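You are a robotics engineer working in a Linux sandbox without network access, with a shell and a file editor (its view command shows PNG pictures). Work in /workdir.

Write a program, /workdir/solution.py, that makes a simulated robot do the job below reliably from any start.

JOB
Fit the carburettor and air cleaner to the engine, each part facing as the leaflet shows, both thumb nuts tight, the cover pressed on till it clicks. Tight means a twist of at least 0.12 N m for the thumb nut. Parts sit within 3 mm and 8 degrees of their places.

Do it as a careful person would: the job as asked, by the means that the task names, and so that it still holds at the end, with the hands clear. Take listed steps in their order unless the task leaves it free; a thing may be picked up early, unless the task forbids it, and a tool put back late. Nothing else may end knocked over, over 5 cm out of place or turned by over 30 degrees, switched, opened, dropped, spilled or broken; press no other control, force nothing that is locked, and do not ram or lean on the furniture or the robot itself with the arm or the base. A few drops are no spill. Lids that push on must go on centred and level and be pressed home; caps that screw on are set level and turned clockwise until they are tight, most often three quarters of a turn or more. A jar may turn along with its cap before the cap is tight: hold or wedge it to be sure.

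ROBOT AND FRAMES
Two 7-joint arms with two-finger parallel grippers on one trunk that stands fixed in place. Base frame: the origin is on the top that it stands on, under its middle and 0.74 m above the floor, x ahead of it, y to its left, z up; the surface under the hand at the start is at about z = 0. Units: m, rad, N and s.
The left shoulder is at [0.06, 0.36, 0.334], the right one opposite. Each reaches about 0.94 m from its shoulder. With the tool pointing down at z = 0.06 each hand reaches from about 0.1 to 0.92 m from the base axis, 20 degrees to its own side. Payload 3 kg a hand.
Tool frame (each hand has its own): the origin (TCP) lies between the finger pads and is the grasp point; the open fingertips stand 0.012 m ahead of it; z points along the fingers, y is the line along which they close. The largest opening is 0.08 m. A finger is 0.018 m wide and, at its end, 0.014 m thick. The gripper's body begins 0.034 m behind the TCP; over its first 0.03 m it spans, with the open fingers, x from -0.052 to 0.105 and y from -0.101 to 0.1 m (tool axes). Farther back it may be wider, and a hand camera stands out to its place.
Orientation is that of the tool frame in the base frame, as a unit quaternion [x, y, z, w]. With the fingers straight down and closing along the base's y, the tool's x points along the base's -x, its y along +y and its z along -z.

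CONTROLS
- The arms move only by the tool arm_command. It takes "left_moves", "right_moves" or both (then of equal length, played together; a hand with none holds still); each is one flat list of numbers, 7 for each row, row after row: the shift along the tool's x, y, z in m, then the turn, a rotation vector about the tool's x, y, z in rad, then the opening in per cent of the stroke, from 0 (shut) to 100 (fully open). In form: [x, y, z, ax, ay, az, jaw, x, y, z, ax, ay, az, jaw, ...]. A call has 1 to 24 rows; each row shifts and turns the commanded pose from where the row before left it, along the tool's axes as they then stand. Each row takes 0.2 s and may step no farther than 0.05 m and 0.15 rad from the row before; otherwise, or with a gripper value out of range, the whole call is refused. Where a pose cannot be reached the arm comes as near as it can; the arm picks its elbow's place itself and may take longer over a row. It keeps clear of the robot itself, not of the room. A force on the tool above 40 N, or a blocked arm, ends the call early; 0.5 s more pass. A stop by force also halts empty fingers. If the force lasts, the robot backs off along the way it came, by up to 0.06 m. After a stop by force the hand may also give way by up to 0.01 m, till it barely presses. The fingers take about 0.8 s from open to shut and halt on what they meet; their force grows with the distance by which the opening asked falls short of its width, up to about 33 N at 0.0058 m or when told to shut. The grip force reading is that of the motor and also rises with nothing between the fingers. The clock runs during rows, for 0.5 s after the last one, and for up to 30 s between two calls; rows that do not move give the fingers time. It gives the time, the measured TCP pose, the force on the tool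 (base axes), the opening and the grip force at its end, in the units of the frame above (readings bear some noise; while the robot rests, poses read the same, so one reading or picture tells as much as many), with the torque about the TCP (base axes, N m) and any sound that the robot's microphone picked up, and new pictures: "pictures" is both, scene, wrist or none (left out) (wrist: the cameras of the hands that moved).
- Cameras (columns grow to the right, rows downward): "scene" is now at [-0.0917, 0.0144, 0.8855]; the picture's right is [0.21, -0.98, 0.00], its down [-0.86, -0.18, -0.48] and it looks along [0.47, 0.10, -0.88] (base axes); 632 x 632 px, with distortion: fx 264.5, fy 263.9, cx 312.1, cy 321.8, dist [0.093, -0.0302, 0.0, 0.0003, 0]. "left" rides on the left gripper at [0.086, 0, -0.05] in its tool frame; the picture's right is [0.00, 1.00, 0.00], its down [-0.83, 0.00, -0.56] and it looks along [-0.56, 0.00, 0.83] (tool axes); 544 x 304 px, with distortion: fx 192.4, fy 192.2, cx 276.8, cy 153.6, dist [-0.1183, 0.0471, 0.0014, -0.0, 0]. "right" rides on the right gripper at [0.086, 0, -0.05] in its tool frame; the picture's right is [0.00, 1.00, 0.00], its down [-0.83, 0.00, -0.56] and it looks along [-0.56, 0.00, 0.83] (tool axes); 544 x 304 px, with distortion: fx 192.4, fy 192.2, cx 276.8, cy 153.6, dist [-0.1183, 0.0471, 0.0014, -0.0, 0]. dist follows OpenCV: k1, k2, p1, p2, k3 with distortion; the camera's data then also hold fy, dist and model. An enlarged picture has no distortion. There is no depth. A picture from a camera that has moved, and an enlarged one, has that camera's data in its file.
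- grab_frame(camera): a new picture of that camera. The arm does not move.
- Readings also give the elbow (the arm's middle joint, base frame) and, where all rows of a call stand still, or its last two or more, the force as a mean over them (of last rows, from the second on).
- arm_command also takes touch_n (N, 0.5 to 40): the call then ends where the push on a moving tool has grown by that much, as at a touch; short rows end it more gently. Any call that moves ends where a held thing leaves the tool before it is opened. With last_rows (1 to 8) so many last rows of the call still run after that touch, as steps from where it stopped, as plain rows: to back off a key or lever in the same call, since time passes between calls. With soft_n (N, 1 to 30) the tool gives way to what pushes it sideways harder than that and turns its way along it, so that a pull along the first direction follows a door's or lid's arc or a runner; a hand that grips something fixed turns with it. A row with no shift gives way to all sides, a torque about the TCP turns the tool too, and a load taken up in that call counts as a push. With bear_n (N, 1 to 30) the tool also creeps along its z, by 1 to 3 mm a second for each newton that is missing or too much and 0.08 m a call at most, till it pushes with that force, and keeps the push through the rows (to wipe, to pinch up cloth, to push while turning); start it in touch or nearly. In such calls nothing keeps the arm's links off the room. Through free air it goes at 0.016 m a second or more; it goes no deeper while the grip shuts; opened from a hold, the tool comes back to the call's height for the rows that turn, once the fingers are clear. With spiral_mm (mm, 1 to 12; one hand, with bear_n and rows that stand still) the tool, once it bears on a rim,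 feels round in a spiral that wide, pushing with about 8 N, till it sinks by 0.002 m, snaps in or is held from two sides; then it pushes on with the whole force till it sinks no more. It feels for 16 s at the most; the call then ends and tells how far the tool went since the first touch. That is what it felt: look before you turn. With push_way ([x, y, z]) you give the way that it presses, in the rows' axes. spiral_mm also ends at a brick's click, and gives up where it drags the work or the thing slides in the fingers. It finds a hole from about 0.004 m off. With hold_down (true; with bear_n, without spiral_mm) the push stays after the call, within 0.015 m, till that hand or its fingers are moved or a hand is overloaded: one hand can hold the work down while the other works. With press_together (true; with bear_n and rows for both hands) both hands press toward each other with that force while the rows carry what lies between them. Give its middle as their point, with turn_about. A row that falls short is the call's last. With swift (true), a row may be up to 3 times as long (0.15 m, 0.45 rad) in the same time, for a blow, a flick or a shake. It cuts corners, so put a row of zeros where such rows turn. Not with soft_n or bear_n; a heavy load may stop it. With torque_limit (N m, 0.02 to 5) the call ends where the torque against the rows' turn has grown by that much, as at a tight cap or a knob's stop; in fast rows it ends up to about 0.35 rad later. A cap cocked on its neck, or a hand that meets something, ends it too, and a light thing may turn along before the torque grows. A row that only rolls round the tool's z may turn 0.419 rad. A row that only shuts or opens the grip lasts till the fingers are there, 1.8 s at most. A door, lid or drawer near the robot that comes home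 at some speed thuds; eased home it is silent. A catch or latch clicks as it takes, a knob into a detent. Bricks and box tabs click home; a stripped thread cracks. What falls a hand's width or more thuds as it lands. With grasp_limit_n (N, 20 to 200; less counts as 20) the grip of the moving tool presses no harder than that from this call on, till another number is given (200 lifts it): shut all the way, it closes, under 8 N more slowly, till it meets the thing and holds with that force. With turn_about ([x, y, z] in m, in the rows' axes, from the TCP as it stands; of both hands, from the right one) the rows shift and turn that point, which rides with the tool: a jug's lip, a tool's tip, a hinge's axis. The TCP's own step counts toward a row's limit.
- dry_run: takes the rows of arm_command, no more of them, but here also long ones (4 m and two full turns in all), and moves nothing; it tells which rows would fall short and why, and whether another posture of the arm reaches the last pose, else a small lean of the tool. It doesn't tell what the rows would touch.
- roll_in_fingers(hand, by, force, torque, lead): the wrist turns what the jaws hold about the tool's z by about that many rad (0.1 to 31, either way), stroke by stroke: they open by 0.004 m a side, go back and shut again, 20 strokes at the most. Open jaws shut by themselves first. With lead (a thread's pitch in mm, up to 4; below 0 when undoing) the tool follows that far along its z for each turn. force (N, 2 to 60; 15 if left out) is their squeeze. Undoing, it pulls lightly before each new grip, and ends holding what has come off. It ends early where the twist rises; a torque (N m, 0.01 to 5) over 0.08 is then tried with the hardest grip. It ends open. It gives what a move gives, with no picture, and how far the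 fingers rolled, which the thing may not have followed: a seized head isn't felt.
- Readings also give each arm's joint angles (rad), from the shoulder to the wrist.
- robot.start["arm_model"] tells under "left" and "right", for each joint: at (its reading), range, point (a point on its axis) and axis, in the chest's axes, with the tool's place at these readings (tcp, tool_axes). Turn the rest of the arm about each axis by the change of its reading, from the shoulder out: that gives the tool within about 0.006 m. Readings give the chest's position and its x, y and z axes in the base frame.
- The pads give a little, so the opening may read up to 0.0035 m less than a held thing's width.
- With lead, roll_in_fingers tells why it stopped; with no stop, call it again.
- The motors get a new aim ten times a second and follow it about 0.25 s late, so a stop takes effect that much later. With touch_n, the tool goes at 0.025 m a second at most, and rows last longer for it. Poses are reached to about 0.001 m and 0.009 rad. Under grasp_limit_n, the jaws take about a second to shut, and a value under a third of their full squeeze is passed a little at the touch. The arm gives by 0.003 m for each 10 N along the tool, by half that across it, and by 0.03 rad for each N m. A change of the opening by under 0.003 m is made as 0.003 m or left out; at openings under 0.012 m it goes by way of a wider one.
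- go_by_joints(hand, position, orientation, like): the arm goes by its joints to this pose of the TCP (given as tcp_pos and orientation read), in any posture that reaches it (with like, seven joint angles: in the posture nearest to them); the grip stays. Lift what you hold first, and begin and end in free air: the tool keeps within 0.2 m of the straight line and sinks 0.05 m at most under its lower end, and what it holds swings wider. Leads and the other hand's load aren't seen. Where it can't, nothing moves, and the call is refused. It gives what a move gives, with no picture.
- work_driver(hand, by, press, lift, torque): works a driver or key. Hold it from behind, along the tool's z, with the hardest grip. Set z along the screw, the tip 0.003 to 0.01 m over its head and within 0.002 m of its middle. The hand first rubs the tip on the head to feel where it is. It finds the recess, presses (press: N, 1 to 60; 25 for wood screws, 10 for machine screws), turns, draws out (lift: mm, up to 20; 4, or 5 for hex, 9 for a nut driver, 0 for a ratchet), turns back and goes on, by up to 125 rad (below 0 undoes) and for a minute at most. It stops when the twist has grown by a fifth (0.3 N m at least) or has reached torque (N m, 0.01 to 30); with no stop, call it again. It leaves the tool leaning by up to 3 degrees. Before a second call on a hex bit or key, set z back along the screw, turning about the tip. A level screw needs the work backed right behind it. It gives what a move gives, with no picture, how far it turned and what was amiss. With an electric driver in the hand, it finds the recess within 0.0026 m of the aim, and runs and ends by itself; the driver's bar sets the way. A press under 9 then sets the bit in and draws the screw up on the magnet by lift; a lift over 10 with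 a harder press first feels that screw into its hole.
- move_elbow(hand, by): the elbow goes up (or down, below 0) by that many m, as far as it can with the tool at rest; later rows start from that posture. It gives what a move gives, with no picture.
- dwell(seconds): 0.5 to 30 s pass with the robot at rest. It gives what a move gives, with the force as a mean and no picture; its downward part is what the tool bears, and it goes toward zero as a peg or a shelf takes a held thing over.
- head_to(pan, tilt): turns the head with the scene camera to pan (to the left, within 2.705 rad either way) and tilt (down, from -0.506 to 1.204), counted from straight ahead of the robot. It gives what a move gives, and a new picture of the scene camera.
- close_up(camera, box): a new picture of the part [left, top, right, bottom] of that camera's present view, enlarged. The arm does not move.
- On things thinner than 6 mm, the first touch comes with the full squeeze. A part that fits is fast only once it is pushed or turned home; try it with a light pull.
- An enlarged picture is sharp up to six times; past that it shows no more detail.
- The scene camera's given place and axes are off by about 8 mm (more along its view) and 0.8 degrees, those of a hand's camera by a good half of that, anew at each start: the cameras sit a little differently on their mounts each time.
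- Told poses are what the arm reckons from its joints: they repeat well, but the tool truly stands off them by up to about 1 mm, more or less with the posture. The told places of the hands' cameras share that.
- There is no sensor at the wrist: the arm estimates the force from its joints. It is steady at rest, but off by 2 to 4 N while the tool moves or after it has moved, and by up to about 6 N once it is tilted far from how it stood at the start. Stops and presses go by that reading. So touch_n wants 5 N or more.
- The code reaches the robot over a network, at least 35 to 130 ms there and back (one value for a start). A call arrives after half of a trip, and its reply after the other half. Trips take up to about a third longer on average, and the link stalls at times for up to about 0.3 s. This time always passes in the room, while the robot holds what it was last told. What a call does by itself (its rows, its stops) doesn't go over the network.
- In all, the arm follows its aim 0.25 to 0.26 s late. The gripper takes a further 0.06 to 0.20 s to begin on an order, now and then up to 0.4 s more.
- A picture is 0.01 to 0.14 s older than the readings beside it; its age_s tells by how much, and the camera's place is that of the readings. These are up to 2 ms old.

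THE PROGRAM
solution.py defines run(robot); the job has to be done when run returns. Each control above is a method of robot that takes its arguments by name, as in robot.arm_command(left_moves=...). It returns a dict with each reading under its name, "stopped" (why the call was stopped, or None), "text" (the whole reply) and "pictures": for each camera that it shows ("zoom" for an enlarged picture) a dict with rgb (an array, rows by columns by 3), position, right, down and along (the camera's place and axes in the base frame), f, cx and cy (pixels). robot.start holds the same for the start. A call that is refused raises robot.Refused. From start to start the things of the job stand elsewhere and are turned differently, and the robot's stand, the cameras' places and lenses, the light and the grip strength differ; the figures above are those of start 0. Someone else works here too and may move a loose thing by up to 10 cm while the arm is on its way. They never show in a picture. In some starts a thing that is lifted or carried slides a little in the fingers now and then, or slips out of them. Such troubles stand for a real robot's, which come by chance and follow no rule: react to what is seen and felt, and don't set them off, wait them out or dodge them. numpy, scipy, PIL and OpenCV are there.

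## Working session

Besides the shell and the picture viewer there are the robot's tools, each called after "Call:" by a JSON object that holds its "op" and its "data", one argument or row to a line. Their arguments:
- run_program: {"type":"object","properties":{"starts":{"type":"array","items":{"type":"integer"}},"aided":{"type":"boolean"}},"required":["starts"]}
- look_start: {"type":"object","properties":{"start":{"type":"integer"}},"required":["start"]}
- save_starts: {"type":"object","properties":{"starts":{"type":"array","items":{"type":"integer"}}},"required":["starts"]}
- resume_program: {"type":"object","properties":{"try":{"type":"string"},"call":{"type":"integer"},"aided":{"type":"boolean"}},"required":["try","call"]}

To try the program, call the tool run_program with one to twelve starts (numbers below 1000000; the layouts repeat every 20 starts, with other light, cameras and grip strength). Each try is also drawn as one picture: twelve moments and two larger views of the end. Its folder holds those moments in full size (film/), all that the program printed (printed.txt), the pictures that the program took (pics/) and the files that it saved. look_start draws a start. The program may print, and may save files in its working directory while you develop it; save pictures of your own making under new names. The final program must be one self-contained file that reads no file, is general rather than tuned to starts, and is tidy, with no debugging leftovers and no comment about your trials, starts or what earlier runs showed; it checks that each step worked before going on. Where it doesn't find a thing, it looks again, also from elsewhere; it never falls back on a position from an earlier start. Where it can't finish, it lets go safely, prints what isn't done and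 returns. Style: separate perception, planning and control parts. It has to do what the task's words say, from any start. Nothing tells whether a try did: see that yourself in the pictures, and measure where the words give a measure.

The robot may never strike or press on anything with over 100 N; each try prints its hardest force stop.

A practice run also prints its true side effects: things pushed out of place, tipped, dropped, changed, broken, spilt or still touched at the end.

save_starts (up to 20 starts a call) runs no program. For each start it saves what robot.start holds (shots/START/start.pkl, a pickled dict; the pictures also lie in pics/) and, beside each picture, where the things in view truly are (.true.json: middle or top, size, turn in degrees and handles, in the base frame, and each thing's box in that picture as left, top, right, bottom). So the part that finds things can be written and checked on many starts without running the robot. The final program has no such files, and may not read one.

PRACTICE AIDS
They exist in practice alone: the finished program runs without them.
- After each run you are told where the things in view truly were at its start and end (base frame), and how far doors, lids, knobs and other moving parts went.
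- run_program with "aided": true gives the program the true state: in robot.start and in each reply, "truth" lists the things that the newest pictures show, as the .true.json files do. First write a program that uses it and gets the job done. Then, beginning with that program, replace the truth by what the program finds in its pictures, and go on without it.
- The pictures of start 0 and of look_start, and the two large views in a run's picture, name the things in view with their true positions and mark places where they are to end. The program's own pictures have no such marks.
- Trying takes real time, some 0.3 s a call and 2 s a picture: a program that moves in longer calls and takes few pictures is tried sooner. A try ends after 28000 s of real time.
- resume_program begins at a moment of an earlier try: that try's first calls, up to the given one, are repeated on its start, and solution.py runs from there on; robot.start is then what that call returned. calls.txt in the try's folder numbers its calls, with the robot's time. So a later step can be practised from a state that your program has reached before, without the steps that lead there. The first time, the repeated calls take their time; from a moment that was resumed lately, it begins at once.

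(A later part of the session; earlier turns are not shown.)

```bash
cd /workdir && cp solution_final_030.bak solution.py && ls runs/031_start162/pics | tail; python3 - <<'E'
import cv2,glob,numpy as np
P=sorted(glob.glob('/workdir/runs/031_start162/pics/*.png'))
r=cv2.imread([p for p in P if 'right' in p][-1]); s=cv2.imread([p for p in P if 'scene' in p][-1])
s=cv2.resize(s[230:430,220:440],None,fx=3,fy=3,interpolation=cv2.INTER_CUBIC); r=cv2.resize(r,None,fx=1.4,fy=1.4)
o=np.zeros((600,s.shape[1]+r.shape[1],3),np.uint8); o[:,:s.shape[1]]=s; o[:r.shape[0],s.shape[1]:]=r
cv2.imwrite('/workdir/pics/a.png',o)
E
cat src/d_planning.py
```

```text
158_right.json
158_right.png
159_scene.json
159_scene.png


# =============================================================================
# Planning
# =============================================================================

SIDES = {'left': 1, 'right': -1}
CRUISE = 0.30               # height at which the tool travels
HOVER, NEAR = 0.08, 0.025   # the stops on the way down to a grasp
ENTRY, GATE = 0.006, 0.06   # heights of a held part above what it is put on
# Balls that cover a forearm: their share of the way to the elbow and their offset along the wrist's pivot.
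FOREARM = [(share, aside) for share in (0, 0.25, 0.5) for aside in (-0.06, 0, 0.06)]
FOREARM_RADIUS = 0.075
COLUMN, OTHER_COLUMN = 96, 112      # how far a hand keeps from the axis of its own arm and of the other, mm


class Chain:
    """The kinematics of one arm."""

    def __init__(self, start, side):
        model = start['arm_model'][side]
        chest = frame(start['chest position'], np.array(start['chest axes']).T)
        axes = np.array(model['axis']) @ chest[:3, :3].T
        self.axes = axes / np.linalg.norm(axes, axis=1, keepdims=True)
        self.points = apply(chest, np.array(model['point']))
        self.rest = np.array(model['at'])
        self.low, self.high = np.array(model['range']).T
        self.tool = chest @ frame(model['tcp'], np.array(model['tool_axes']).T)
        self.shoulder = self.points[0]
        self.roll_sense = np.sign(self.axes[6] @ self.tool[:3, 2])

    def forward(self, joints):
        """Tool poses, Jacobians and points inside the forearm for rows of joint angles."""
        pose, points, axes = np.tile(np.eye(4), (len(joints), 1, 1)), [], []
        for point, axis, angles in zip(self.points, self.axes, (joints - self.rest).T):
            points.append(pose[:, :3, :3] @ point + pose[:, :3, 3])
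            axes.append(pose[:, :3, :3] @ axis)
            cross = np.zeros((4, 4))
            cross[:3] = np.c_[np.cross(np.eye(3), axis), np.cross(point, axis)]
            angles = angles[:, None, None]
            pose = pose @ (np.eye(4) + np.sin(angles) * cross + (1 - np.cos(angles)) * (cross @ cross))
        pose, points, axes = pose @ self.tool, np.stack(points, 1), np.stack(axes, 1)
        jacobian = np.concatenate([np.cross(axes, pose[:, None, :3, 3] - points), 0.3 * axes], 2)
        wrist, elbow, pivot = points[:, 5], points[:, 3], axes[:, 5]
        forearm = [wrist + share * (elbow - wrist) + aside * pivot for share, aside in FOREARM]
        return pose, jacobian.transpose(0, 2, 1), np.stack(forearm, 1)

    def solve(self, targets, joints, rounds):
        """Joint angles near the given ones that reach the targets, and the errors that remain."""
        low, high = self.low + 0.05, self.high - 0.05
        for _ in range(rounds):
            poses, jacobian, _ = self.forward(joints)
            twist = Rotation.from_matrix(targets[:, :3, :3] @ poses[:, :3, :3].transpose(0, 2, 1))
            error = np.c_[targets[:, :3, 3] - poses[:, :3, 3], 0.3 * twist.as_rotvec()]
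            for _ in range(2):
                flipped = jacobian.transpose(0, 2, 1)
                step = (flipped @ np.linalg.solve(jacobian @ flipped + 1e-4 * np.eye(6), error[..., None]))[..., 0]
                stuck = ((joints <= low) & (step < 0)) | ((joints >= high) & (step > 0))
                jacobian = jacobian * ~stuck[:, None]
            step *= 0.4 / np.maximum(np.abs(step).max(1, keepdims=True), 0.4)
            joints = np.clip(joints + step, low, high)
        return joints, np.linalg.norm(error, axis=1)

    def strain(self, joints, bodies):
        """How awkward postures are: near the joints' stops, with elbow or wrist turned out, or
        with the forearm near one of the bodies."""
        room = np.minimum(joints - self.low, self.high - joints)
        forearm = self.forward(joints)[2]
        gap = np.min([clearance(solids, apply(inverse(pose), forearm)) for solids, pose in bodies], (0, 2))
        return (np.exp(-room / 0.15).sum(1) + 0.15 * joints[:, 2] ** 2 + 0.15 * joints[:, 4] ** 2
                + 0.03 * (joints[:, 6] - (self.low[6] + self.high[6]) / 2) ** 2
                + np.where(gap > FOREARM_RADIUS, 0, np.inf))

    def follow(self, routes, bodies, wrists=(0.0,)):
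        """For routes of poses (n, stops, 4, 4): the strain of following each, infinite where
        the arm cannot, and its joint angles at the last stop."""
        reach = routes[:, 0, :2, 3] - self.shoulder[:2]
        bearing = np.arctan2(reach[:, 1], reach[:, 0]) * self.axes[0, 2]
        seeds = np.array([(0, 0.1, 0, 2.4, wrist, 0.6 if wrist == 0 else 0, roll)
                          for wrist in wrists for roll in (-2.6, -0.8, 1.0)])
        joints = np.tile(seeds, (len(routes), 1))
        joints[:, 0] = np.repeat(bearing, len(seeds))
        strain = np.zeros(len(joints))
        for k, targets in enumerate(np.repeat(routes, len(seeds), 0).transpose(1, 0, 2, 3)):
            alive = np.isfinite(strain)
            if alive.any():
                joints[alive], error = self.solve(targets[alive], joints[alive], 8 if k else 22)
                strain[alive] = np.where(error < 0.5 * MM,
                                         np.maximum(strain[alive], self.strain(joints[alive], bodies)), np.inf)
        best = strain.reshape(len(routes), -1).argmin(1) + np.arange(len(routes)) * len(seeds)
        return strain[best], joints[best]

    def posture(self, pose):
        """Joint angles for a pose in free air, or None."""
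        strain, joints = self.follow(pose[None, None], [(BENCH, shift(z=FLANGE_Z))])
        return joints[0] if np.isfinite(strain[0]) else None


@dataclass(eq=False)
class Part:
    """One piece of the kit."""
    shape: Shape
    pose: np.ndarray = None         # None while it is not known where the part is
    step: Step = None               # set once it is on the engine
    layings: int = 0                # how often it has been laid out afresh
    misses: list = field(default_factory=list)      # grasps that have failed since it was last held

    @property
    def body(self):
        return self.shape.solids, self.pose

    @property
    def middle(self):
        return apply(self.pose, self.shape.middle[None])[0]


class Scene:
    """What is known of the bench."""

    def __init__(self):
        self.engine = self.bench = None
        self.parts = [Part(step.shape) for step in LEAFLET]

    def stack(self, without=None):
        """The parts that are on the engine."""
        return [part for part in self.parts if part.step and part is not without]

    def loose(self, without=None):
        """The parts that have been seen lying about."""
        return [part for part in self.parts
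                if part.pose is not None and not part.step and part is not without]

    def neighbours(self, part):
        """The loose parts that stand high and near enough to be in the way of taking this one."""
        gaps = {other: np.linalg.norm(other.middle - part.middle) - other.shape.radius
                for other in self.loose(part) if other.shape.height > 10 * MM}
        return sorted((other for other in gaps if gaps[other] < part.shape.radius + 0.04), key=gaps.get)

    def move_engine(self, engine):
        for part in self.stack():
            part.pose = engine @ inverse(self.engine) @ part.pose
        self.engine = engine

    def top(self, without=None):
        """The height of the engine with what is on it."""
        return max([self.engine[2, 3] + STUD_HEIGHT * MM]
                   + [part.pose[2, 3] + part.shape.height for part in self.stack(without)])

    def bodies(self, without=None):
        """All that the hand could touch, as solids with their pose: bench, fittings, lectern, engine, parts."""
        return [(BENCH, self.bench), (RAILS + PEGS, self.bench), (LECTERN, self.bench @ LECTERN_PLACE),
                (ENGINE_BODY, self.engine), *(part.body for part in self.stack(without) + self.loose(without))]

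    def assembly(self, without=None):
        return assembly(tuple(part.step for part in self.stack(without)))

    def seat(self, step):
        """Where the step's part belongs."""
        return self.engine @ step.seat

    def free_spots(self, part):
        """Places on the board with the most room to set the part down, turned anew for each laying."""
        spots = apply(self.bench, np.array([(x, y, 0) for x in np.arange(-340, 341, 40)
                                            for y in np.arange(-80, 41, 40)]) * MM)
        spots[:, 2] = BOARD_Z + 0.02
        room = np.min([clearance(solids, apply(inverse(pose), spots))
                       for solids, pose in self.bodies(part)[1:]], 0)
        spots = [spots[k] for k in np.argsort(-room)[:6] if room[k] >= min(part.shape.radius + 5 * MM, room.max())]
        return [shift(x, y, BOARD_Z) @ turn(z=yaw * DEG) for x, y, _ in spots
                for yaw in np.arange(0, 360, 90) + 35 * part.layings]


def least_clearance(bodies, points, enough=0.02):
    """The least distance of the points from the bodies, as far as it is under enough."""
    for solids, pose in bodies:
        local = apply(inverse(pose), points)
        for solid in solids:
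            high, radius, half_x, half_y, at_x, at_y = solid[1:7]
            close = local[(local[:, 2] < high + enough) & (np.abs(local[:, 0] - at_x) < half_x + radius + enough)
                          & (np.abs(local[:, 1] - at_y) < half_y + radius + enough)]
            if len(close):
                enough = min(enough, clearance([solid], close).min())
            if enough < 0:
                return enough
    return enough


@dataclass
class Errand:
    """Somewhere to bring a part."""
    goals: Callable         # gives the poses of the part that will do for a hold
    drop: float             # how far above a goal the hand may let go
    grips: list
    pitches: tuple          # of the hand on the part, degrees


@dataclass
class Fetch:
    """A way to pick a part up."""
    side: str
    grip: Grip
    ideal: np.ndarray       # the tool's pose in the part's frame, if nothing is in the way
    hold: np.ndarray        # and raised clear of what is
    gate: np.ndarray        # where the way down begins
    joints: np.ndarray      # the arm's posture there
    cost: float


@dataclass
class Delivery:
    """A way to bring a held part to a goal."""
    goal: np.ndarray        # the part's pose
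    drop: float             # how far above the goal the hand has to let go
    gate: np.ndarray
    joints: np.ndarray
    cost: float


class Planner:
    """Chooses arms, grips, routes and viewpoints for the scene as it stands."""

    def __init__(self, start, scene):
        self.scene = scene
        self.chains = {side: Chain(start, side) for side in SIDES}

    def columns(self, side=None):
        """The columns of the arms, as far as a hand has to keep off them."""
        return [([prism(-340, 100, COLUMN if side in (None, other) else OTHER_COLUMN)], frame(chain.shoulder))
                for other, chain in self.chains.items()]

    def outward(self, pose):
        """The level direction from the nearest column to the pose."""
        reach = min((pose[:2, 3] - chain.shoulder[:2] for chain in self.chains.values()), key=np.linalg.norm)
        return reach / np.linalg.norm(reach)

    def haunts(self, shape, view, on_top):
        """The likeliest places in the view for a missing part: on the bench, or on top of other things."""
        scene = self.scene
        things, fixtures = scene.bodies()[3:], scene.bodies()[2:3] + self.columns()
        if not on_top:
            return [spot for spot in likely_spots(view, shape, BOARD_Z)
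                    if least_clearance(things + fixtures, spot[None]) > 3 * MM][:4]
        levels = (0.025, FLANGE_Z - 8 * MM, max([FLANGE_Z] + [part.middle[2] for part in scene.stack()]))
        return [spot for level in levels for spot in [spot for spot in likely_spots(view, shape, level)
                if least_clearance(things, spot[None], 1.0) < shape.height / 2 + 0.015][:2]]

    def to_engine(self, step):
        """The errand that brings a step's part to its seat."""
        shape = step.shape
        goals = [self.scene.seat(step) @ twin for twin in twins(shape)]
        return Errand(lambda hold: goals, (step.guided - step.level) * MM,
                      [grip for grip in shape.grips if not grip.spare], shape.pitches)

    def to_board(self, part):
        """The errands that lay a part on a free spot, the most useful first."""
        shape, spots = part.shape, self.scene.free_spots(part)

        def goals(lean, hold):
            axis = np.r_[hold[:2, 1], 0] if abs(hold[2, 1]) < 0.5 else hold[:3, 0]
            turns = [turn(*axis * angle * DEG) for angle in {lean, -lean}]
            return [spot @ shift(z=-apply(turned, shape.hull)[:, 2].min()) @ turned
                    for spot in spots for turned in turns]

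        return [Errand(partial(goals, lean), (3 if lean or shape is NUT else 8) * MM, shape.grips,
                       np.arange(-180, 180, 7.5)) for lean in shape.layings]

    def holds(self, part, errand):
        """Every grip of the part in which the hand comes from above, with its cost."""
        shape = part.shape
        for twin, grip, pitch in product(twins(shape, 12), errand.grips, errand.pitches):
            centred = not any(grip.point[:2]) and shape.fold != 1 and not grip.roll
            if abs(pitch) > grip.swing:
                continue
            # Fingers that stand pitched on a top meet the part with their lower corners alone.
            corner = 8 * MM * np.clip(pitch / 15, -1, 1) * grip.bottoms
            for angle in [grip.angle] if centred else [grip.angle, grip.angle + 180]:
                hold = (twin @ frame(np.array(grip.point) * MM) @ turn(x=grip.roll * DEG)
                        @ pointing_down(angle * DEG, pitch * DEG) @ shift(corner, 0, grip.bite * MM - FINGERTIP))
                tool = part.pose @ hold
                lean = 180 - tilt(tool) / DEG
                if lean > 53 or abs(tool[2, 1]) > 0.6:
                    continue
                slant = abs(pitch) if abs(pitch) < 45 and not grip.roll else lean
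                misses = sum(is_near(tool, miss, 0.015, 14 * DEG) for miss in part.misses)
                if misses < 2:
                    yield grip, hold, grip.cost + (slant / 40) ** 2 + slant / 100 + abs(tool[2, 1]) + misses

    def clear_hold(self, part, grip, ideal):
        """The hold, raised as little as lets the hand close on the part alone, and its cost; or None."""
        others, points = self.scene.bodies(part) + self.columns(), hand_points(grip.opening)
        for lift in np.arange(0, grip.rise + 0.1, 1.5) * MM:
            grasp = shift(z=lift) @ part.pose @ ideal
            room = least_clearance(others, apply(grasp, points), 8 * MM)
            if (room > 0.8 * MM and least_clearance([part.body], apply(grasp, points), MM) > 0.4 * MM
                    and least_clearance(others, apply(grasp, hand_points(grip.width * MM)), MM) >= 0):
                return inverse(part.pose) @ grasp, 60 * (8 * MM - room) + 100 * lift
        return None

    def way_up(self, side, grasp):
        """The poses from a grasp up to the height of travel, away from the arms' columns."""
        hover = grasp @ shift(z=-HOVER)
        spot = hover[:2, 3]
        for other, chain in self.chains.items():
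            reach = spot - chain.shoulder[:2]
            spot = chain.shoulder[:2] + reach * max(1, (0.33 if other == side else 0.28) / np.linalg.norm(reach))
        gate = frame((*spot, max(CRUISE, hover[2, 3])), grasp[:3, :3])
        return [grasp, grasp @ shift(z=-NEAR), hover, between(hover, gate, 0.33), between(hover, gate, 0.67), gate]

    def fetches(self, part, errand):
        """The ways to pick the part up, the best first."""
        bodies = self.scene.bodies(part)
        clear = [(grip, ideal, found[0], cost + found[1]) for grip, ideal, cost in self.holds(part, errand)
                 if (found := self.clear_hold(part, grip, ideal))]
        for wrists in ((0.0,), (2.5, -2.5)) if clear else ():
            fetches = []
            for side, chain in self.chains.items():
                routes = np.array([self.way_up(side, part.pose @ hold) for _, _, hold, _ in clear])
                far = abs(part.pose[1, 3] - chain.shoulder[1])
                strains, angles = chain.follow(routes, bodies, wrists)
                for (*way, cost), route, strain, joints in zip(clear, routes, strains, angles):
                    if np.isfinite(strain):
                        fetches.append((Fetch(side, *way, route[-1], joints, cost + strain + 2.5 * far), route))
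            for fetch, route in sorted(fetches, key=lambda entry: entry[0].cost):
                points = hand_points(fetch.grip.opening)
                others = bodies + self.columns(fetch.side)
                if all(least_clearance(others, apply(pose, points), margin) >= margin
                       for pose, margin in zip(route, np.array([0.5, 2, 10, 15, 15, 15]) * MM)):
                    yield fetch

    def lookout(self, part, hold, goal):
        """A pose above the goal from which the camera sees past the held part to what is there."""
        top, radius = self.scene.top(part), self.scene.assembly(part).radius
        tool = shift(z=top + GATE - goal[2, 3]) @ goal @ hold
        eye = (tool @ CAMERA_MOUNT)[:3, 3]
        back = np.r_[tool[:2, 0] / np.linalg.norm(tool[:2, 0]), 0]
        # The picture's edge runs along the tool's z; between it and the part's shadow the view is free.
        sight = np.vstack([tool[:3, 2], apply(tool @ inverse(hold), part.shape.hull) - eye])
        reach = (eye + sight * ((top - eye[2]) / np.minimum(sight[:, 2:], -0.02)) - goal[:3, 3]) @ back
        edge, shadow = reach[0], reach[1:].max()
        return frame(-back * np.clip(shadow + min(radius, (edge - shadow) / 2), 0, 0.1)) @ tool

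    def delivery(self, side, part, grip, hold, errand):
        """The best way to run the errand with the part held like this; or None."""
        goals = [goal for goal in errand.goals(hold) if tilt(goal @ hold) > 120 * DEG]
        if not goals:
            return None
        bodies = self.scene.bodies(part)
        tools = [goal @ hold for goal in goals]
        gates = [self.lookout(part, hold, goal) for goal in goals]
        strains, joints = self.chains[side].follow(np.array(
            [(tool, between(tool, gate, 0.5), gate) for tool, gate in zip(tools, gates)]), bodies)
        points = np.vstack([hand_points(grip.width * MM)[::2], hand_points(grip.release)])
        best = None
        for k in np.argsort(strains):
            if strains[k] >= (best.cost if best else np.inf):
                break
            drop = 0.0
            while drop <= errand.drop:
                room = least_clearance(bodies + self.columns(side), apply(shift(z=drop) @ tools[k], points), MM)
                if room >= 0.7 * MM:
                    break
                drop += max(MM - room, MM)
            cost = strains[k] + 15 * drop
            if drop <= errand.drop and (best is None or cost < best.cost):
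                best = Delivery(goals[k], drop, gates[k], joints[k], cost)
        return best

    def transfers(self, part, errand):
        """The fetches after which the errand can be run, good ones first."""
        found = []
        for fetch in self.fetches(part, errand):
            while found and (len(found) > 3 or found[0][0] <= fetch.cost):
                yield found.pop(0)[1]
            delivery = self.delivery(fetch.side, part, fetch.grip, fetch.hold, errand)
            if delivery:
                found.append((fetch.cost + delivery.cost, fetch))
                found.sort(key=lambda entry: entry[0])
        yield from (fetch for _, fetch in found)

    def push(self, side, part):
        """The way to set the shut fingers on a seated part, with the tool's pose as its goal; or None."""
        grip = replace(part.shape.grips[0], width=0, margin=0)
        hold = shift(y=grip.point[1] * MM) @ pointing_down() @ shift(z=-FINGERTIP)
        way = self.delivery(side, Part(part.shape), grip, hold, replace(self.to_engine(part.step), drop=0.07))
        return way and replace(way, goal=shift(z=way.drop) @ way.goal @ hold)

    def viewpoint(self, side, target, distance, yaw=0.0, pitch=0.35, angle=25 * DEG):
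        """A tool pose whose camera sees the target at this distance and angle from the fingers.

        The yaw counts from the direction in which the arm reaches out.
        """
        reach = target[:2] - self.chains[side].shoulder[:2]
        turned = pointing_down(np.arctan2(reach[1], reach[0]) + yaw, pitch)
        sight = CAMERA_MOUNT[:3, 3] + distance * np.array([-np.sin(angle), 0, np.cos(angle)])
        return frame(target - turned[:3, :3] @ sight) @ turned
```

```bash
cd /workdir && cat src/b_catalogue.py; sed -n 60,170p src/a_geometry.py
```

```text
# =============================================================================
# Catalogue: the kit, the leaflet's steps, the bench and the hand
# =============================================================================

STUD_X = 22.0               # the studs stand this far either side of the bore
STUD_HEIGHT = 71.5          # above the flange
FLANGE_Z = 0.098            # height of the engine's flange, m
BOARD_Z = 0.010             # height of the kit board's top, m
STUDS = (STUD_X, -STUD_X)
ON_SIDE, UPSIDE_DOWN = turn(x=np.pi / 2), turn(x=np.pi)


@dataclass(frozen=True)
class Grip:
    """Where the pads meet a part, in the part's frame."""
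    point: tuple            # midway between the pads, mm
    angle: float            # of the closing line from the part's y axis, degrees
    width: float            # mm
    bite: float = 5.0       # how far the fingertips go past the point, mm
    margin: float = 8.0     # gap on each side while the fingers come down, mm
    rise: float = 3.0       # how much higher it may be taken where things are in the way, mm
    bottoms: bool = False   # whether the fingertips go on down till they touch
    roll: float = 0.0       # of the closing line out of the part's level, degrees
    swing: float = 180.0    # the largest pitch of the hand at which it holds, degrees
    spare: bool = False     # whether it will only do for laying the part out afresh
    cost: float = 0.0

    @property
    def opening(self):
        return min((self.width + 2 * self.margin) * MM, STROKE)

    @property
    def release(self):
        return (self.width + 2 * min(self.margin, 4)) * MM


@dataclass(eq=False)
class Shape:
    """A part in its own frame: origin under its middle, z up, x along the studs."""
    name: str
    colours: list           # colours of the palette, each with points whose image shows it
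    height: float
    edges: list             # crisp curves
    solids: list
    shafts: list = field(default_factory=list)      # upright cylinders: x, radius, low, high
    fold: int = 0           # symmetry about z; 0 for a round part
    grips: list = field(default_factory=list)
    pitches: tuple = (0, 12, -12, 22, 32)           # of the hand about the closing line, degrees
    rests: tuple = ()       # the other ways up in which it can lie
    layings: tuple = (0, 28)                        # leans at which it may be laid down, the best first
    two_sided: bool = False
    proof: float = 0.6      # the share of its edges that a sighting has to bear out
    squeeze: float = 20.0   # limit of the grip force, N

    def __post_init__(self):
        self.edges = np.vstack(self.edges)
        self.height *= MM
        self.middle = np.array([0, 0, self.height / 2])
        self.radius = np.hypot(*self.edges[:, :2].T).max()
        self.turned_over = shift(z=self.height) @ UPSIDE_DOWN
        self.hull = np.vstack([self.edges[::3, :3], self.edges[::3, :3] * [1, 1, 0]])


def twins(shape, count=8, flipped=False):
    """The motions that leave the shape as it is; flipped includes turning it over."""
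    count = shape.fold or count
    turns = [turn(z=2 * np.pi * k / count) for k in range(count)]
    if flipped and shape.two_sided:
        turns += [shape.turned_over @ twin for twin in turns]
    return turns


def nearest_twin(shape, pose, wanted):
    """Of the poses that look the same, the one that is turned most like the wanted one."""
    return max((pose @ twin for twin in twins(shape, 180, flipped=True)),
               key=lambda twin: np.sum(twin[:3, :3] * wanted[:3, :3]))


def lozenge(z, inset=0.0):
    """The outline that the flange, the gaskets and the insulator share."""
    return outline(z, [(0, 0, 19 - inset), (STUD_X, 0, 9 - inset), (-STUD_X, 0, 9 - inset)])


def lozenge_solid(low, high):
    return prism(low, high, 19, (STUD_X, 0), taper=10 / STUD_X)


def plate(z, xs, ys, radius):
    return outline(z, [(x - np.sign(x) * radius, y - np.sign(y) * radius, radius)
                       for x in xs for y in ys])


def holes(z, bore, stud):
    """The rims of the bore and of the two stud holes, from their radii."""
    return [circle(z, bore), circle(z, stud, STUD_X), circle(z, stud, -STUD_X)]


def edge_grips(point, angle, width, cost=0.0):
    """The grips of a sheet by its edges: with room under it, and off a bare top."""
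    return [Grip(point, angle, width, cost=cost),
            Grip(point, angle, width, bite=-0.75, bottoms=True, swing=23, cost=cost + 2)]


def ring_of_points(z, radius, x=0.0, y=0.0):
    return circle(z, radius, spacing=1e3)[:, :3] + np.array([x, y, 0]) * MM


# The engine's frame lies on its flange: x toward the spark plug, y away from the crankshaft.
ENGINE = Shape(
    'engine', [('steel', ring_of_points(0, 14))], 0, fold=2,
    edges=[lozenge(0, 0.15), circle(-0.6, 8.8), *(circle(STUD_HEIGHT, 1.7, x) for x in STUDS)],
    shafts=[(x, 3, 3, STUD_HEIGHT - 1.5) for x in STUDS],
    solids=[lozenge_solid(-10, 0), *(prism(0, STUD_HEIGHT - 1.3, 3, at=(x, 0)) for x in STUDS)])
ENGINE_BODY = [
    *(prism(0, STUD_HEIGHT, 3, at=(x, 0)) for x in STUDS), lozenge_solid(-10, 0),
    block((-40, 60), (-35, 35), (-88, -10)),        # cylinder
    block((-108, -35), (-42, 42), (-88, -6)),       # crankcase
    block((-80, -60), (-65, 0), (-55, -31)),        # crankshaft
    block((60, 103), (-10, 10), (-55, -30)),        # spark plug
    block((-95, 90), (-65, 65), (-88, -78))]        # stand
BARE_STAND = np.vstack([ring_of_points(-78, 3, 76, y) for y in (-28, 28)])
BENCH = [
    block((-900, 900), (-400, 500), (-200, -98)),   # table
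    block((-410, 410), (-150, 150), (-200, -88))]   # kit board
RAILS = [block((x + side - 2.3, x + side + 2.3), (y - half, y + half), (-88, -79))     # for the flat parts
         for x, y, half in ((-175, -85, 22), (-175, -5, 22), (-365, -75, 26)) for side in (-14.3, 14.3)]
PEGS = [prism(-88, -80, 2.5, at=(x, -113)) for x in (-60, 60)]                          # for the nuts
BOARD_TOP = np.array([(x, y, -88) for x in range(-390, 391, 20) for y in range(-130, 131, 20)]) * MM
LECTERN = [block((-295, 265), (-3, 200), (-50, 330))]       # it carries the leaflet
LECTERN_PLACE = shift(0, 0.163, -FLANGE_Z) @ turn(x=-36 * DEG)

GASKET = Shape(
    'gasket', [('mint', ring_of_points(1.5, 14))], 1.5, fold=2, two_sided=True,
    edges=[sheet(lozenge(1.5, 0.05), holes(1.5, 9, 3.55), 0.9)],
    solids=[lozenge_solid(0, 1.5)],
    grips=[*(grip for angle, width, cost in ((0, 38, 0), (27, 38, 3), (-27, 38, 3), (90, 62, 3.5))
             for grip in edge_grips((0, 0, 0.75), angle, width, cost)),
           # Taken aslant off a bare top, it turns till its sides lie along the pads.
           *(Grip((0, 0, 0.75), angle, 38, bite=-0.75, margin=abs(angle) / 3.8, bottoms=True, swing=15,
                  spare=True, cost=5) for angle in (45, -45, 62, -62))],
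    pitches=(0, 12, 22))

INSULATOR = Shape(
    'insulator block', [('brown', ring_of_points(8, 14))], 16, fold=2, two_sided=True, squeeze=200,
    edges=[lozenge(15.7), lozenge(0.3), *holes(16, 9.6, 4.1), *holes(0, 9.6, 4.1)],
    solids=[lozenge_solid(0, 16)],
    grips=[Grip((0, 0, 10), angle, width, rise=7.5, cost=cost) for angle, width, cost in (
        (0, 38, 0), (27, 38, 0.1), (-27, 38, 0.1), (90, 62, 0.3), (77, 61, 1), (-77, 61, 1))])

BAFFLE = Shape(
    'baffle plate', [('steel', ring_of_points(1.5, 15))], 1.5, fold=1,
    edges=[*(sheet(plate(z, (-33.9, 33.9), (-29.6, 26.8), 5), holes(z, 9, 3.5), thickness)
             for z, thickness in ((1.5, 0.8), (0, -0.8))),
           curve([(-28.8, 27, 2), (-28.8, 27, 24.3), (28.8, 27, 24.3), (28.8, 27, 2)], closed=False)],
    solids=[block((-34, 34), (-29.5, 27), (0, 1.5), 5), block((-28.5, 28.5), (26.5, 29), (0, 23.5))],
    grips=[*edge_grips((0, 0, 0.75), 90, 68), Grip((0, 27.8, 18), 0, 1.5, margin=7, cost=1.2),
           Grip((0, 14, 0.75), 90, 68, spare=True)],
    pitches=(0, 12, -12, 22, -22, 32, -32), rests=(turn(x=158.5 * DEG),), layings=(0, 30, 70, 158.5))

CARBURETTOR = Shape(
    'carburettor', [('steel', ring_of_points(34, 13)), ('red', ring_of_points(21, 2, y=-28)),
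                    ('yellow', np.linspace((-14, 19, 28.5), (14, 19, 28.5), 9) * MM)],
    34, fold=1, squeeze=200,
    edges=[plate(34, (-28.9, 28.9), (-15.9, 15.9), 5.4), *holes(34, 9.6, 4.2)],
    solids=[block((-29, 29), (-16, 16), (0, 34), 5.4), block((-19, 19), (-21, 19.5), (4, 30)),
            prism(9, 25, 8, at=(0, -26)), block((-38, 34), (-10, 10), (4, 22))],
    grips=[Grip((0, 0, 29), 90, 58), *(Grip((0, 0, 29), angle, 62, spare=True, cost=1) for angle in (68, 112)),
           Grip((0, 0, 32.5), 0, 32, bite=1.5, rise=0, swing=0, spare=True, cost=2)],
    pitches=(0, 12, -12, 22, 32, 42))

BASE = Shape(
    'filter base', [('black', ring_of_points(4, 45))], 14, fold=2, proof=0.55, squeeze=200,
    edges=[sheet(circle(3.3, 61, spacing=5), holes(3.3, 8.9, 3.45), 2.2),
           circle(7, 33, spacing=4), circle(7, 34.8, spacing=4),
           circle(12.7, 54.5, spacing=5), circle(12.7, 56.4, spacing=5)],
    solids=[prism(0, 3.5, 60.8), prism(0, 7.2, 35, wall=2), prism(0, 12.9, 56.8, wall=2.4)],
    grips=[*(Grip((0, 0, 7), angle, 70, bite=1.8, margin=2.8, rise=0, bottoms=True, swing=0, cost=2)
             for angle in (90, 45, 0, -45)),
           *(Grip((-55.6 * np.sin(angle * DEG), 55.6 * np.cos(angle * DEG), 10), angle, 3,
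                  bite=4, margin=3.2, rise=1.5) for angle in (90, 45, 0, -45))],
    pitches=(0, 12))

# The nut is knurled from its top down, and plain at its foot.
NUT = Shape(
    'thumb nut', [('yellow', np.vstack([ring_of_points(z, 6) for z in (8.5, 17)]))], 17,
    rests=(ON_SIDE,), layings=(0, 28, 90, 120, 180), proof=0.8, squeeze=200,
    edges=[circle(16.7, 7.9, spacing=1.3), circle(17, 4.1), circle(0.3, 7.9, spacing=1.3), circle(0, 4.1)],
    shafts=[(0, 8, 1, 16)], solids=[prism(0, 17, 7.9)],
    grips=[Grip((0, 0, 12), 0, 16, margin=6), Grip((0, 0, 5), 0, 16, margin=6, cost=1),
           *(Grip((0, 0, 8.5), angle, width, margin=6, roll=90, swing=23, spare=True, cost=cost)
             for angle, width, cost in ((0, 17, 1), (25, 20, 3), (-25, 20, 3), (65, 20, 3), (-65, 20, 3)))])
NUT_BANDS = ((1.5, 2.5, 3.5), (12.5, 13.5, 14.5))       # heights in the plain band and in the knurling

ELEMENT = Shape(
    'filter element', [('orange', ring_of_points(32, 41))], 32, two_sided=True,
    edges=[circle(z, radius, spacing=4) for z in (0, 32) for radius in (36, 46)],
    solids=[prism(0, 32, 46, wall=10)],
    grips=[Grip((0, 41, 26), 0, 10, margin=6)])

SLEEVE = Shape(
    'pre-filter sleeve', [('yellow', ring_of_points(28, 50))], 30, two_sided=True,
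    edges=[circle(z, radius, spacing=4) for z in (0.5, 29.5) for radius in (47, 53.5)],
    solids=[prism(0, 30, 53.5, wall=6.5)],
    grips=[Grip((0, 50.2, 26), 0, 6.5, bite=4, margin=6)])

COVER = Shape(
    'filter cover', [('purple', ring_of_points(38, 35))], 56, squeeze=200,
    edges=[circle(0, 61, spacing=4), circle(36.3, 60.3, spacing=4), circle(56.5, 15.9)],
    shafts=[(0, 61, 2, 34), (0, 17.5, 43, 55)],
    solids=[prism(0, 36.5, 61), prism(0, 41, 40), prism(0, 54.5, 17.5)],
    grips=[Grip((0, 0, 50), 0, 35)], pitches=(0, 12, 22, 32))


@dataclass(frozen=True)
class Step:
    """A step of the leaflet. Levels are those of a part's underside above the flange."""
    shape: Shape
    level: float            # when it is seated
    guided: float           # from here down it can no longer miss its place
    x: float = 0.0

    @property
    def seat(self):
        return shift(self.x * MM, 0, self.level * MM)


LEAFLET = [
    Step(GASKET, 0, 62),
    Step(INSULATOR, 1.5, 58),
    Step(BAFFLE, 17.5, 62),
    Step(GASKET, 19, 62),
    Step(CARBURETTOR, 20.5, 55),
    Step(BASE, 54.5, 63),
    Step(NUT, 58.5, 67.5, x=STUD_X),
    Step(NUT, 58.5, 67.5, x=-STUD_X),
    Step(ELEMENT, 58.5, 60.5),
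    Step(SLEEVE, 58.5, 80),
    Step(COVER, 58.5, 68),
]


@lru_cache(maxsize=None)
def assembly(steps):
    """The engine's flange and studs with the parts of these steps on them, as one shape."""
    edges, solids, shafts, colours = [ENGINE.edges], list(ENGINE.solids), list(ENGINE.shafts), ENGINE.colours
    for step in steps:
        x, _, z = offset = step.seat[:3, 3]
        if step.shape is BASE:      # it hides all that is under it
            edges = [part[part[:, 2] > z] for part in edges]
        edges.append(step.shape.edges + np.r_[offset, np.zeros(4)])
        solids += [np.add(solid, [z, z, 0, 0, 0, x, 0, 0, 0]) for solid in step.shape.solids]
        shafts += [np.add(shaft, [step.x, 0, step.level, step.level]) for shaft in step.shape.shafts]
        colours = [(colour, points + offset) for colour, points in step.shape.colours]
    return Shape('engine', colours, 0, edges, solids, shafts, fold=1 if len(steps) > 2 else 2)


# The shades of everything on the bench, as red, green and blue.
PALETTE = {
    'wood': [(157, 133, 95)], 'mat': [(79, 98, 78)], 'blue': [(51, 62, 80)], 'mint': [(80, 130, 86)],
    'brown': [(85, 45, 30)], 'steel': [(170, 165, 152)], 'black': [(42, 38, 35)], 'purple': [(100, 61, 79)],
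    'yellow': [(203, 174, 42), (170, 128, 38), (100, 68, 16)], 'orange': [(195, 75, 40)], 'red': [(195, 50, 41)],
}

# The hand, in its tool frame.
CAMERA_MOUNT = frame((0.0862, 0, -0.0505), (turn(y=-34.16 * DEG) @ turn(z=np.pi / 2))[:3, :3])
FINGERTIP = 0.012
STROKE = 0.08
HOUSING = ((-19, 19), (-102, 102), (-59, -34))      # the part of the gripper that the camera sees
HAND_BOXES = [                                      # x, y, z and the spacing of points on them
    ((-17, 17), (-48, 48), (-59, -34), 4),          # between the fingers
    ((-19, 19), (48, 102), (-59, -34), 13), ((-19, 19), (-102, -48), (-59, -34), 13),
    ((-22, 22), (-102, 102), (-110, -59), 11),
    ((-52, -30), (-35, 35), (-85, -43), 12),        # connector
    ((22, 75), (-15, 15), (-83, -60), 15),          # camera bracket
    ((75, 108), (-15, 15), (-83, -47), 12),         # camera
    ((-50, 50), (-50, 90), (-230, -110), 25)]       # wrist


def finger_boxes(opening):
    """The x, y and z ranges of the boxes that make up the fingers."""
    inner = opening / MM / 2
    steps = ((14, (-6, 12)), (20, (-16, -6)), (26, (-34, -16)))
    return [((-9, 9), (side * inner, side * (inner + thick)), zs)
            for side in (1, -1) for thick, zs in steps]


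@lru_cache(maxsize=None)
def hand_points(opening):
    """Points all over the hand, to check what it would touch."""
    return np.vstack([*(box_surface(*box, 4.5) for box in finger_boxes(opening)),
                      *(box_surface(*box) for box in HAND_BOXES)])
    return np.r_[end[:3, 3] - start[:3, 3], twist]


def between(start, end, share):
    """The pose that lies this share of the way from one to another."""
    return nudged(start, share * step_between(start, end))


def is_near(first, second, distance, angle):
    step = step_between(first, second)
    return np.linalg.norm(step[:3]) < distance and np.linalg.norm(step[3:]) < angle


def tilt(pose):
    return np.arccos(np.clip(pose[..., 2, 2], -1, 1))


def heading(pose):
    return np.arctan2(pose[1, 0], pose[0, 0])


def levelled(pose, height):
    """The pose stood upright at a height."""
    return shift(pose[0, 3], pose[1, 3], height) @ turn(z=heading(pose))


def pointing_down(yaw=0.0, pitch=0.0):
    """A tool with its fingers down and its camera toward -x, then pitched and yawed."""
    return turn(z=yaw) @ turn(y=np.pi + pitch)


def prism(low, high, radius, half=(0, 0), at=(0, 0), taper=0.0, wall=1e3):
    """An upright solid: a rectangle grown by a radius, which may taper along x or be hollow."""
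    return [*(np.array([low, high, radius, *half, *at, wall]) * MM), taper]


def block(xs, ys, zs, radius=1.0):
    """A box with rounded upright edges."""
    half = (np.ptp(xs) / 2 - radius, np.ptp(ys) / 2 - radius)
    return prism(*zs, radius, half, (np.mean(xs), np.mean(ys)))


def clearance(solids, points):
    """Signed distance of each point from the nearest of the solids."""
    nearest = np.full(points.shape[:-1], np.inf)
    for low, high, radius, half_x, half_y, at_x, at_y, wall, taper in solids:
        x, y = np.abs(points[..., 0] - at_x), np.abs(points[..., 1] - at_y)
        core = np.clip(x - y * taper / np.sqrt(1 - taper ** 2), 0, half_x)
        across = np.hypot(x - core, np.maximum(y - half_y, 0)) - radius + taper * core
        across = np.maximum(across, -across - wall)
        along = np.maximum(low - points[..., 2], points[..., 2] - high)
        outside = np.hypot(np.maximum(across, 0), np.maximum(along, 0))
        nearest = np.minimum(nearest, outside + np.minimum(np.maximum(across, along), 0))
    return nearest


def runs_into(solids, starts, ways, margin, rounds):
    """Whether rays come within the margin of the solids, found by stepping as far as there is room."""
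    met, run = np.zeros(len(starts), bool), np.full(len(starts), 1 * MM)
    for _ in range(rounds):
        room = clearance(solids, starts + ways * run[:, None]) - margin
        met |= room < 0
        run += np.maximum(room, 1 * MM)
    return met


def box_surface(xs, ys, zs, spacing):
    """Points all over the faces of a box."""
    ticks = [np.linspace(*ends, int(np.ceil(np.ptp(ends) / spacing)) + 1) for ends in (xs, ys, zs)]
    grid = np.stack(np.meshgrid(*ticks, indexing='ij'), -1)
    on_face = np.ones(grid.shape[:3], bool)
    on_face[1:-1, 1:-1, 1:-1] = False
    return grid[on_face] * MM


def curve(corners, spacing=2.0, closed=True):
    """Evenly spaced points along a polygon, as rows of position, tangent and sheet thickness."""
    corners = np.array(corners, float)
    if closed:
        corners = np.vstack([corners, corners[:1]])
    run = np.r_[0, np.cumsum(np.linalg.norm(np.diff(corners, axis=0), axis=1))]
    count = max(int(run[-1] / spacing) // 2 * 2, 16 if closed else 4)
    marks = (np.arange(count) + 0.5) * run[-1] / count
    behind, here, ahead = (np.column_stack([np.interp(marks + lead, run, c) for c in corners.T])
                           for lead in (-0.2, 0, 0.2))
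    tangent = ahead - behind
    return np.c_[here * MM, tangent / np.linalg.norm(tangent, axis=1, keepdims=True), np.zeros(count)]


def outline(z, discs, spacing=2.0):
    """The curve round a set of discs (x, y, radius) at one height."""
    angle = np.linspace(0, 2 * np.pi, 120, endpoint=False)
    normal = np.c_[np.cos(angle), np.sin(angle)]
    discs = np.array(discs, float)
    outermost = discs[np.argmax(normal @ discs[:, :2].T + discs[:, 2], axis=1)]
    return curve(np.c_[outermost[:, :2] + outermost[:, 2:] * normal, np.full(120, z)], spacing)


def circle(z, radius, x=0.0, spacing=2.0):
    return outline(z, [(x, 0, radius)], spacing)


def sheet(rim, holes, thickness):
    """The edges of a thin sheet's top, or with a thickness below 0 of its underside, each
    running with the material on its left."""
    edges = np.vstack([rim, np.vstack(holes) * [1, 1, 1, -1, -1, -1, 1]])
    edges[:, 6] = thickness * MM
    return edges
```

View /workdir/pics/a.png

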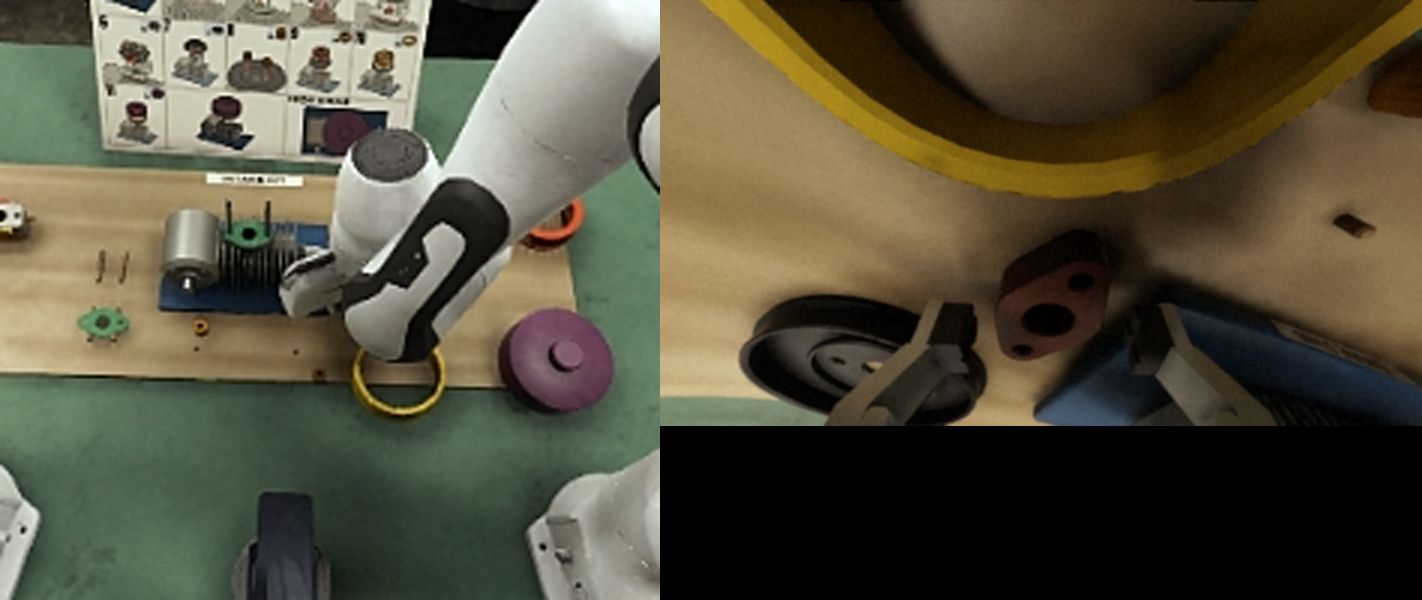

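```bash
cd /workdir && cat dev/off.py | head -60; cat dev/t4.py | head -70
```

```text
import pickle,sys,time,glob
exec(''.join(open(f'/workdir/src/{n}.py').read() for n in('a_geometry','b_catalogue','c_perception','d_planning')))
np.set_printoptions(precision=2,suppress=True,linewidth=170)
SH={'intake gasket':GASKET,'insulator block':INSULATOR,'baffle plate':BAFFLE,'new carburettor':CARBURETTOR,'filter base':BASE,'thumb nut':NUT,'pleated element':ELEMENT,'pre-filter sleeve':SLEEVE,'filter cover':COVER,'short engine':ENGINE}
def mk(z,mount=None): return View(z,frame(z['p'],z['R']),z['width'],CAMERA_MOUNT if mount is None else mount,np.zeros(3,np.float32))
def overlay(view,shape,pose,up=2,screens=()):
    im=cv2.resize(view.rgb,None,fx=up,fy=up,interpolation=cv2.INTER_CUBIC)
    e=visible_edges(shape,pose,view,screens); px,n=project_edges(view,inverse(view.camera)@pose,e)
    pixel=view.pixel_size(pose[:3,3]); off,f=nearest_edges(view,px,n,max(0.7e-3/pixel,1.5)); g=max(1,.35e-3/pixel)
    for p,o,k in zip(px,off,f): cv2.circle(im,tuple(np.round(((p+.5)*up-.5)*16).astype(int)),20,(0,255,255) if k and abs(o)<1.3*g else (255,0,255),-1,cv2.LINE_AA,4)
    return im,(px+.5)*up
def crop(im,px,size=300,pad=0.12):
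    lo,hi=px.min(0),px.max(0); c=(lo+hi)/2; h=max(hi-lo)*(.5+pad); s=size/2/h
    return cv2.warpAffine(im,np.array([[s,0,size/2-s*c[0]],[0,s,size/2-s*c[1]]]),(size,size),flags=cv2.INTER_AREA)
def tile(ims,cols,name='pics/a.png'):
    ims=list(ims)
    while len(ims)%cols: ims.append(ims[0]*0)
    cv2.imwrite('/workdir/'+name,np.vstack([np.hstack(ims[k:k+cols]) for k in range(0,len(ims),cols)])[...,::-1])
def label(im,t):
    im=im.copy(); cv2.putText(im,t,(3,13),0,0.45,(0,0,0),3); cv2.putText(im,t,(3,13),0,0.45,(255,255,255),1); return im
exec(open('/workdir/dev/off.py').read())
import os
L=pickle.load(open('dev/layouts.pkl','rb'))
def scene_of(n):
    T=L[n]; y0=[t for t in T if t['name']=='filter base'][0]['centre'][1]+.195; y0=round(y0*20)/20
    sc=Scene(); sc.engine=sc.bench=shift(.375,y0,.098)@turn(z=-np.pi/2)
    for name,sh in SH.items():
        ts=[t for t in T if t['name']==name]
        for part,t in zip([p for p in sc.parts if p.shape is sh],ts):
            c=np.array(t['centre'])
            if sh is BAFFLE: c[2]=.02
            lean=turn(y=-t['tilt']*DEG) if c[0]<.4 else turn(y=t['tilt']*DEG)
            if sh in(COVER,ELEMENT) and abs(c[1]-y0)>.37 and .25<c[0]<.5: lean=turn(x=t['tilt']*DEG)
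            if sh is NUT and t['tilt']>60: part.pose=frame(c)@turn(z=t['yaw']*DEG)@ON_SIDE@frame(-sh.middle); continue
            part.pose=frame(c)@lean@turn(z=t['yaw']*DEG)@frame(-sh.middle)
    return sc
if __name__=='__main__':
  for n in map(int,sys.argv[1:]):
    sc=scene_of(n); pl=Planner(pickle.load(open(f'shots/{n}/start.pkl','rb')),sc); print('layout',n)
    for step,part in zip(LEAFLET,sc.parts):
        if part.pose is None: print('  missing',step.shape.name); part.pose=sc.seat(step); part.step=step; continue
        t0=time.time(); seat=sc.seat(step)
        for kind,errand in enumerate([pl.to_engine(step)]+pl.to_board(part)):
            f=next(pl.transfers(part,errand),None)
            if f:
                d=pl.delivery(f.side,part,f.grip,f.hold,errand); g=part.pose@f.hold
                print('  %-17s %.1fs kind %d %-5s ang %3d relpitch %3.0f tilt %2.0f cost %.2f+%.2f drop %2.0f back %3.0f'%(step.shape.name,time.time()-t0,kind,f.side,f.grip.angle,180-tilt(f.hold)/DEG,180-tilt(g)/DEG,f.cost,d.cost,d.drop*1000,np.linalg.norm((d.gate-d.goal@f.hold)[:2,3])*1000),f.joints.round(1),d.goal[:3,3]*1000 if kind else '')
                break
        else: print('  %-17s %.1fs NONE'%(step.shape.name,time.time()-t0))
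        part.pose=seat; part.step=step
        if os.environ.get('PUSH') and step.shape is not NUT:
            w=pl.push('left',part); print('       push',w and ((w.goal[:3,3]-sc.engine[:3,3])*1000-(0,0,12),w.drop*1000-step.shape.height*1000))
```

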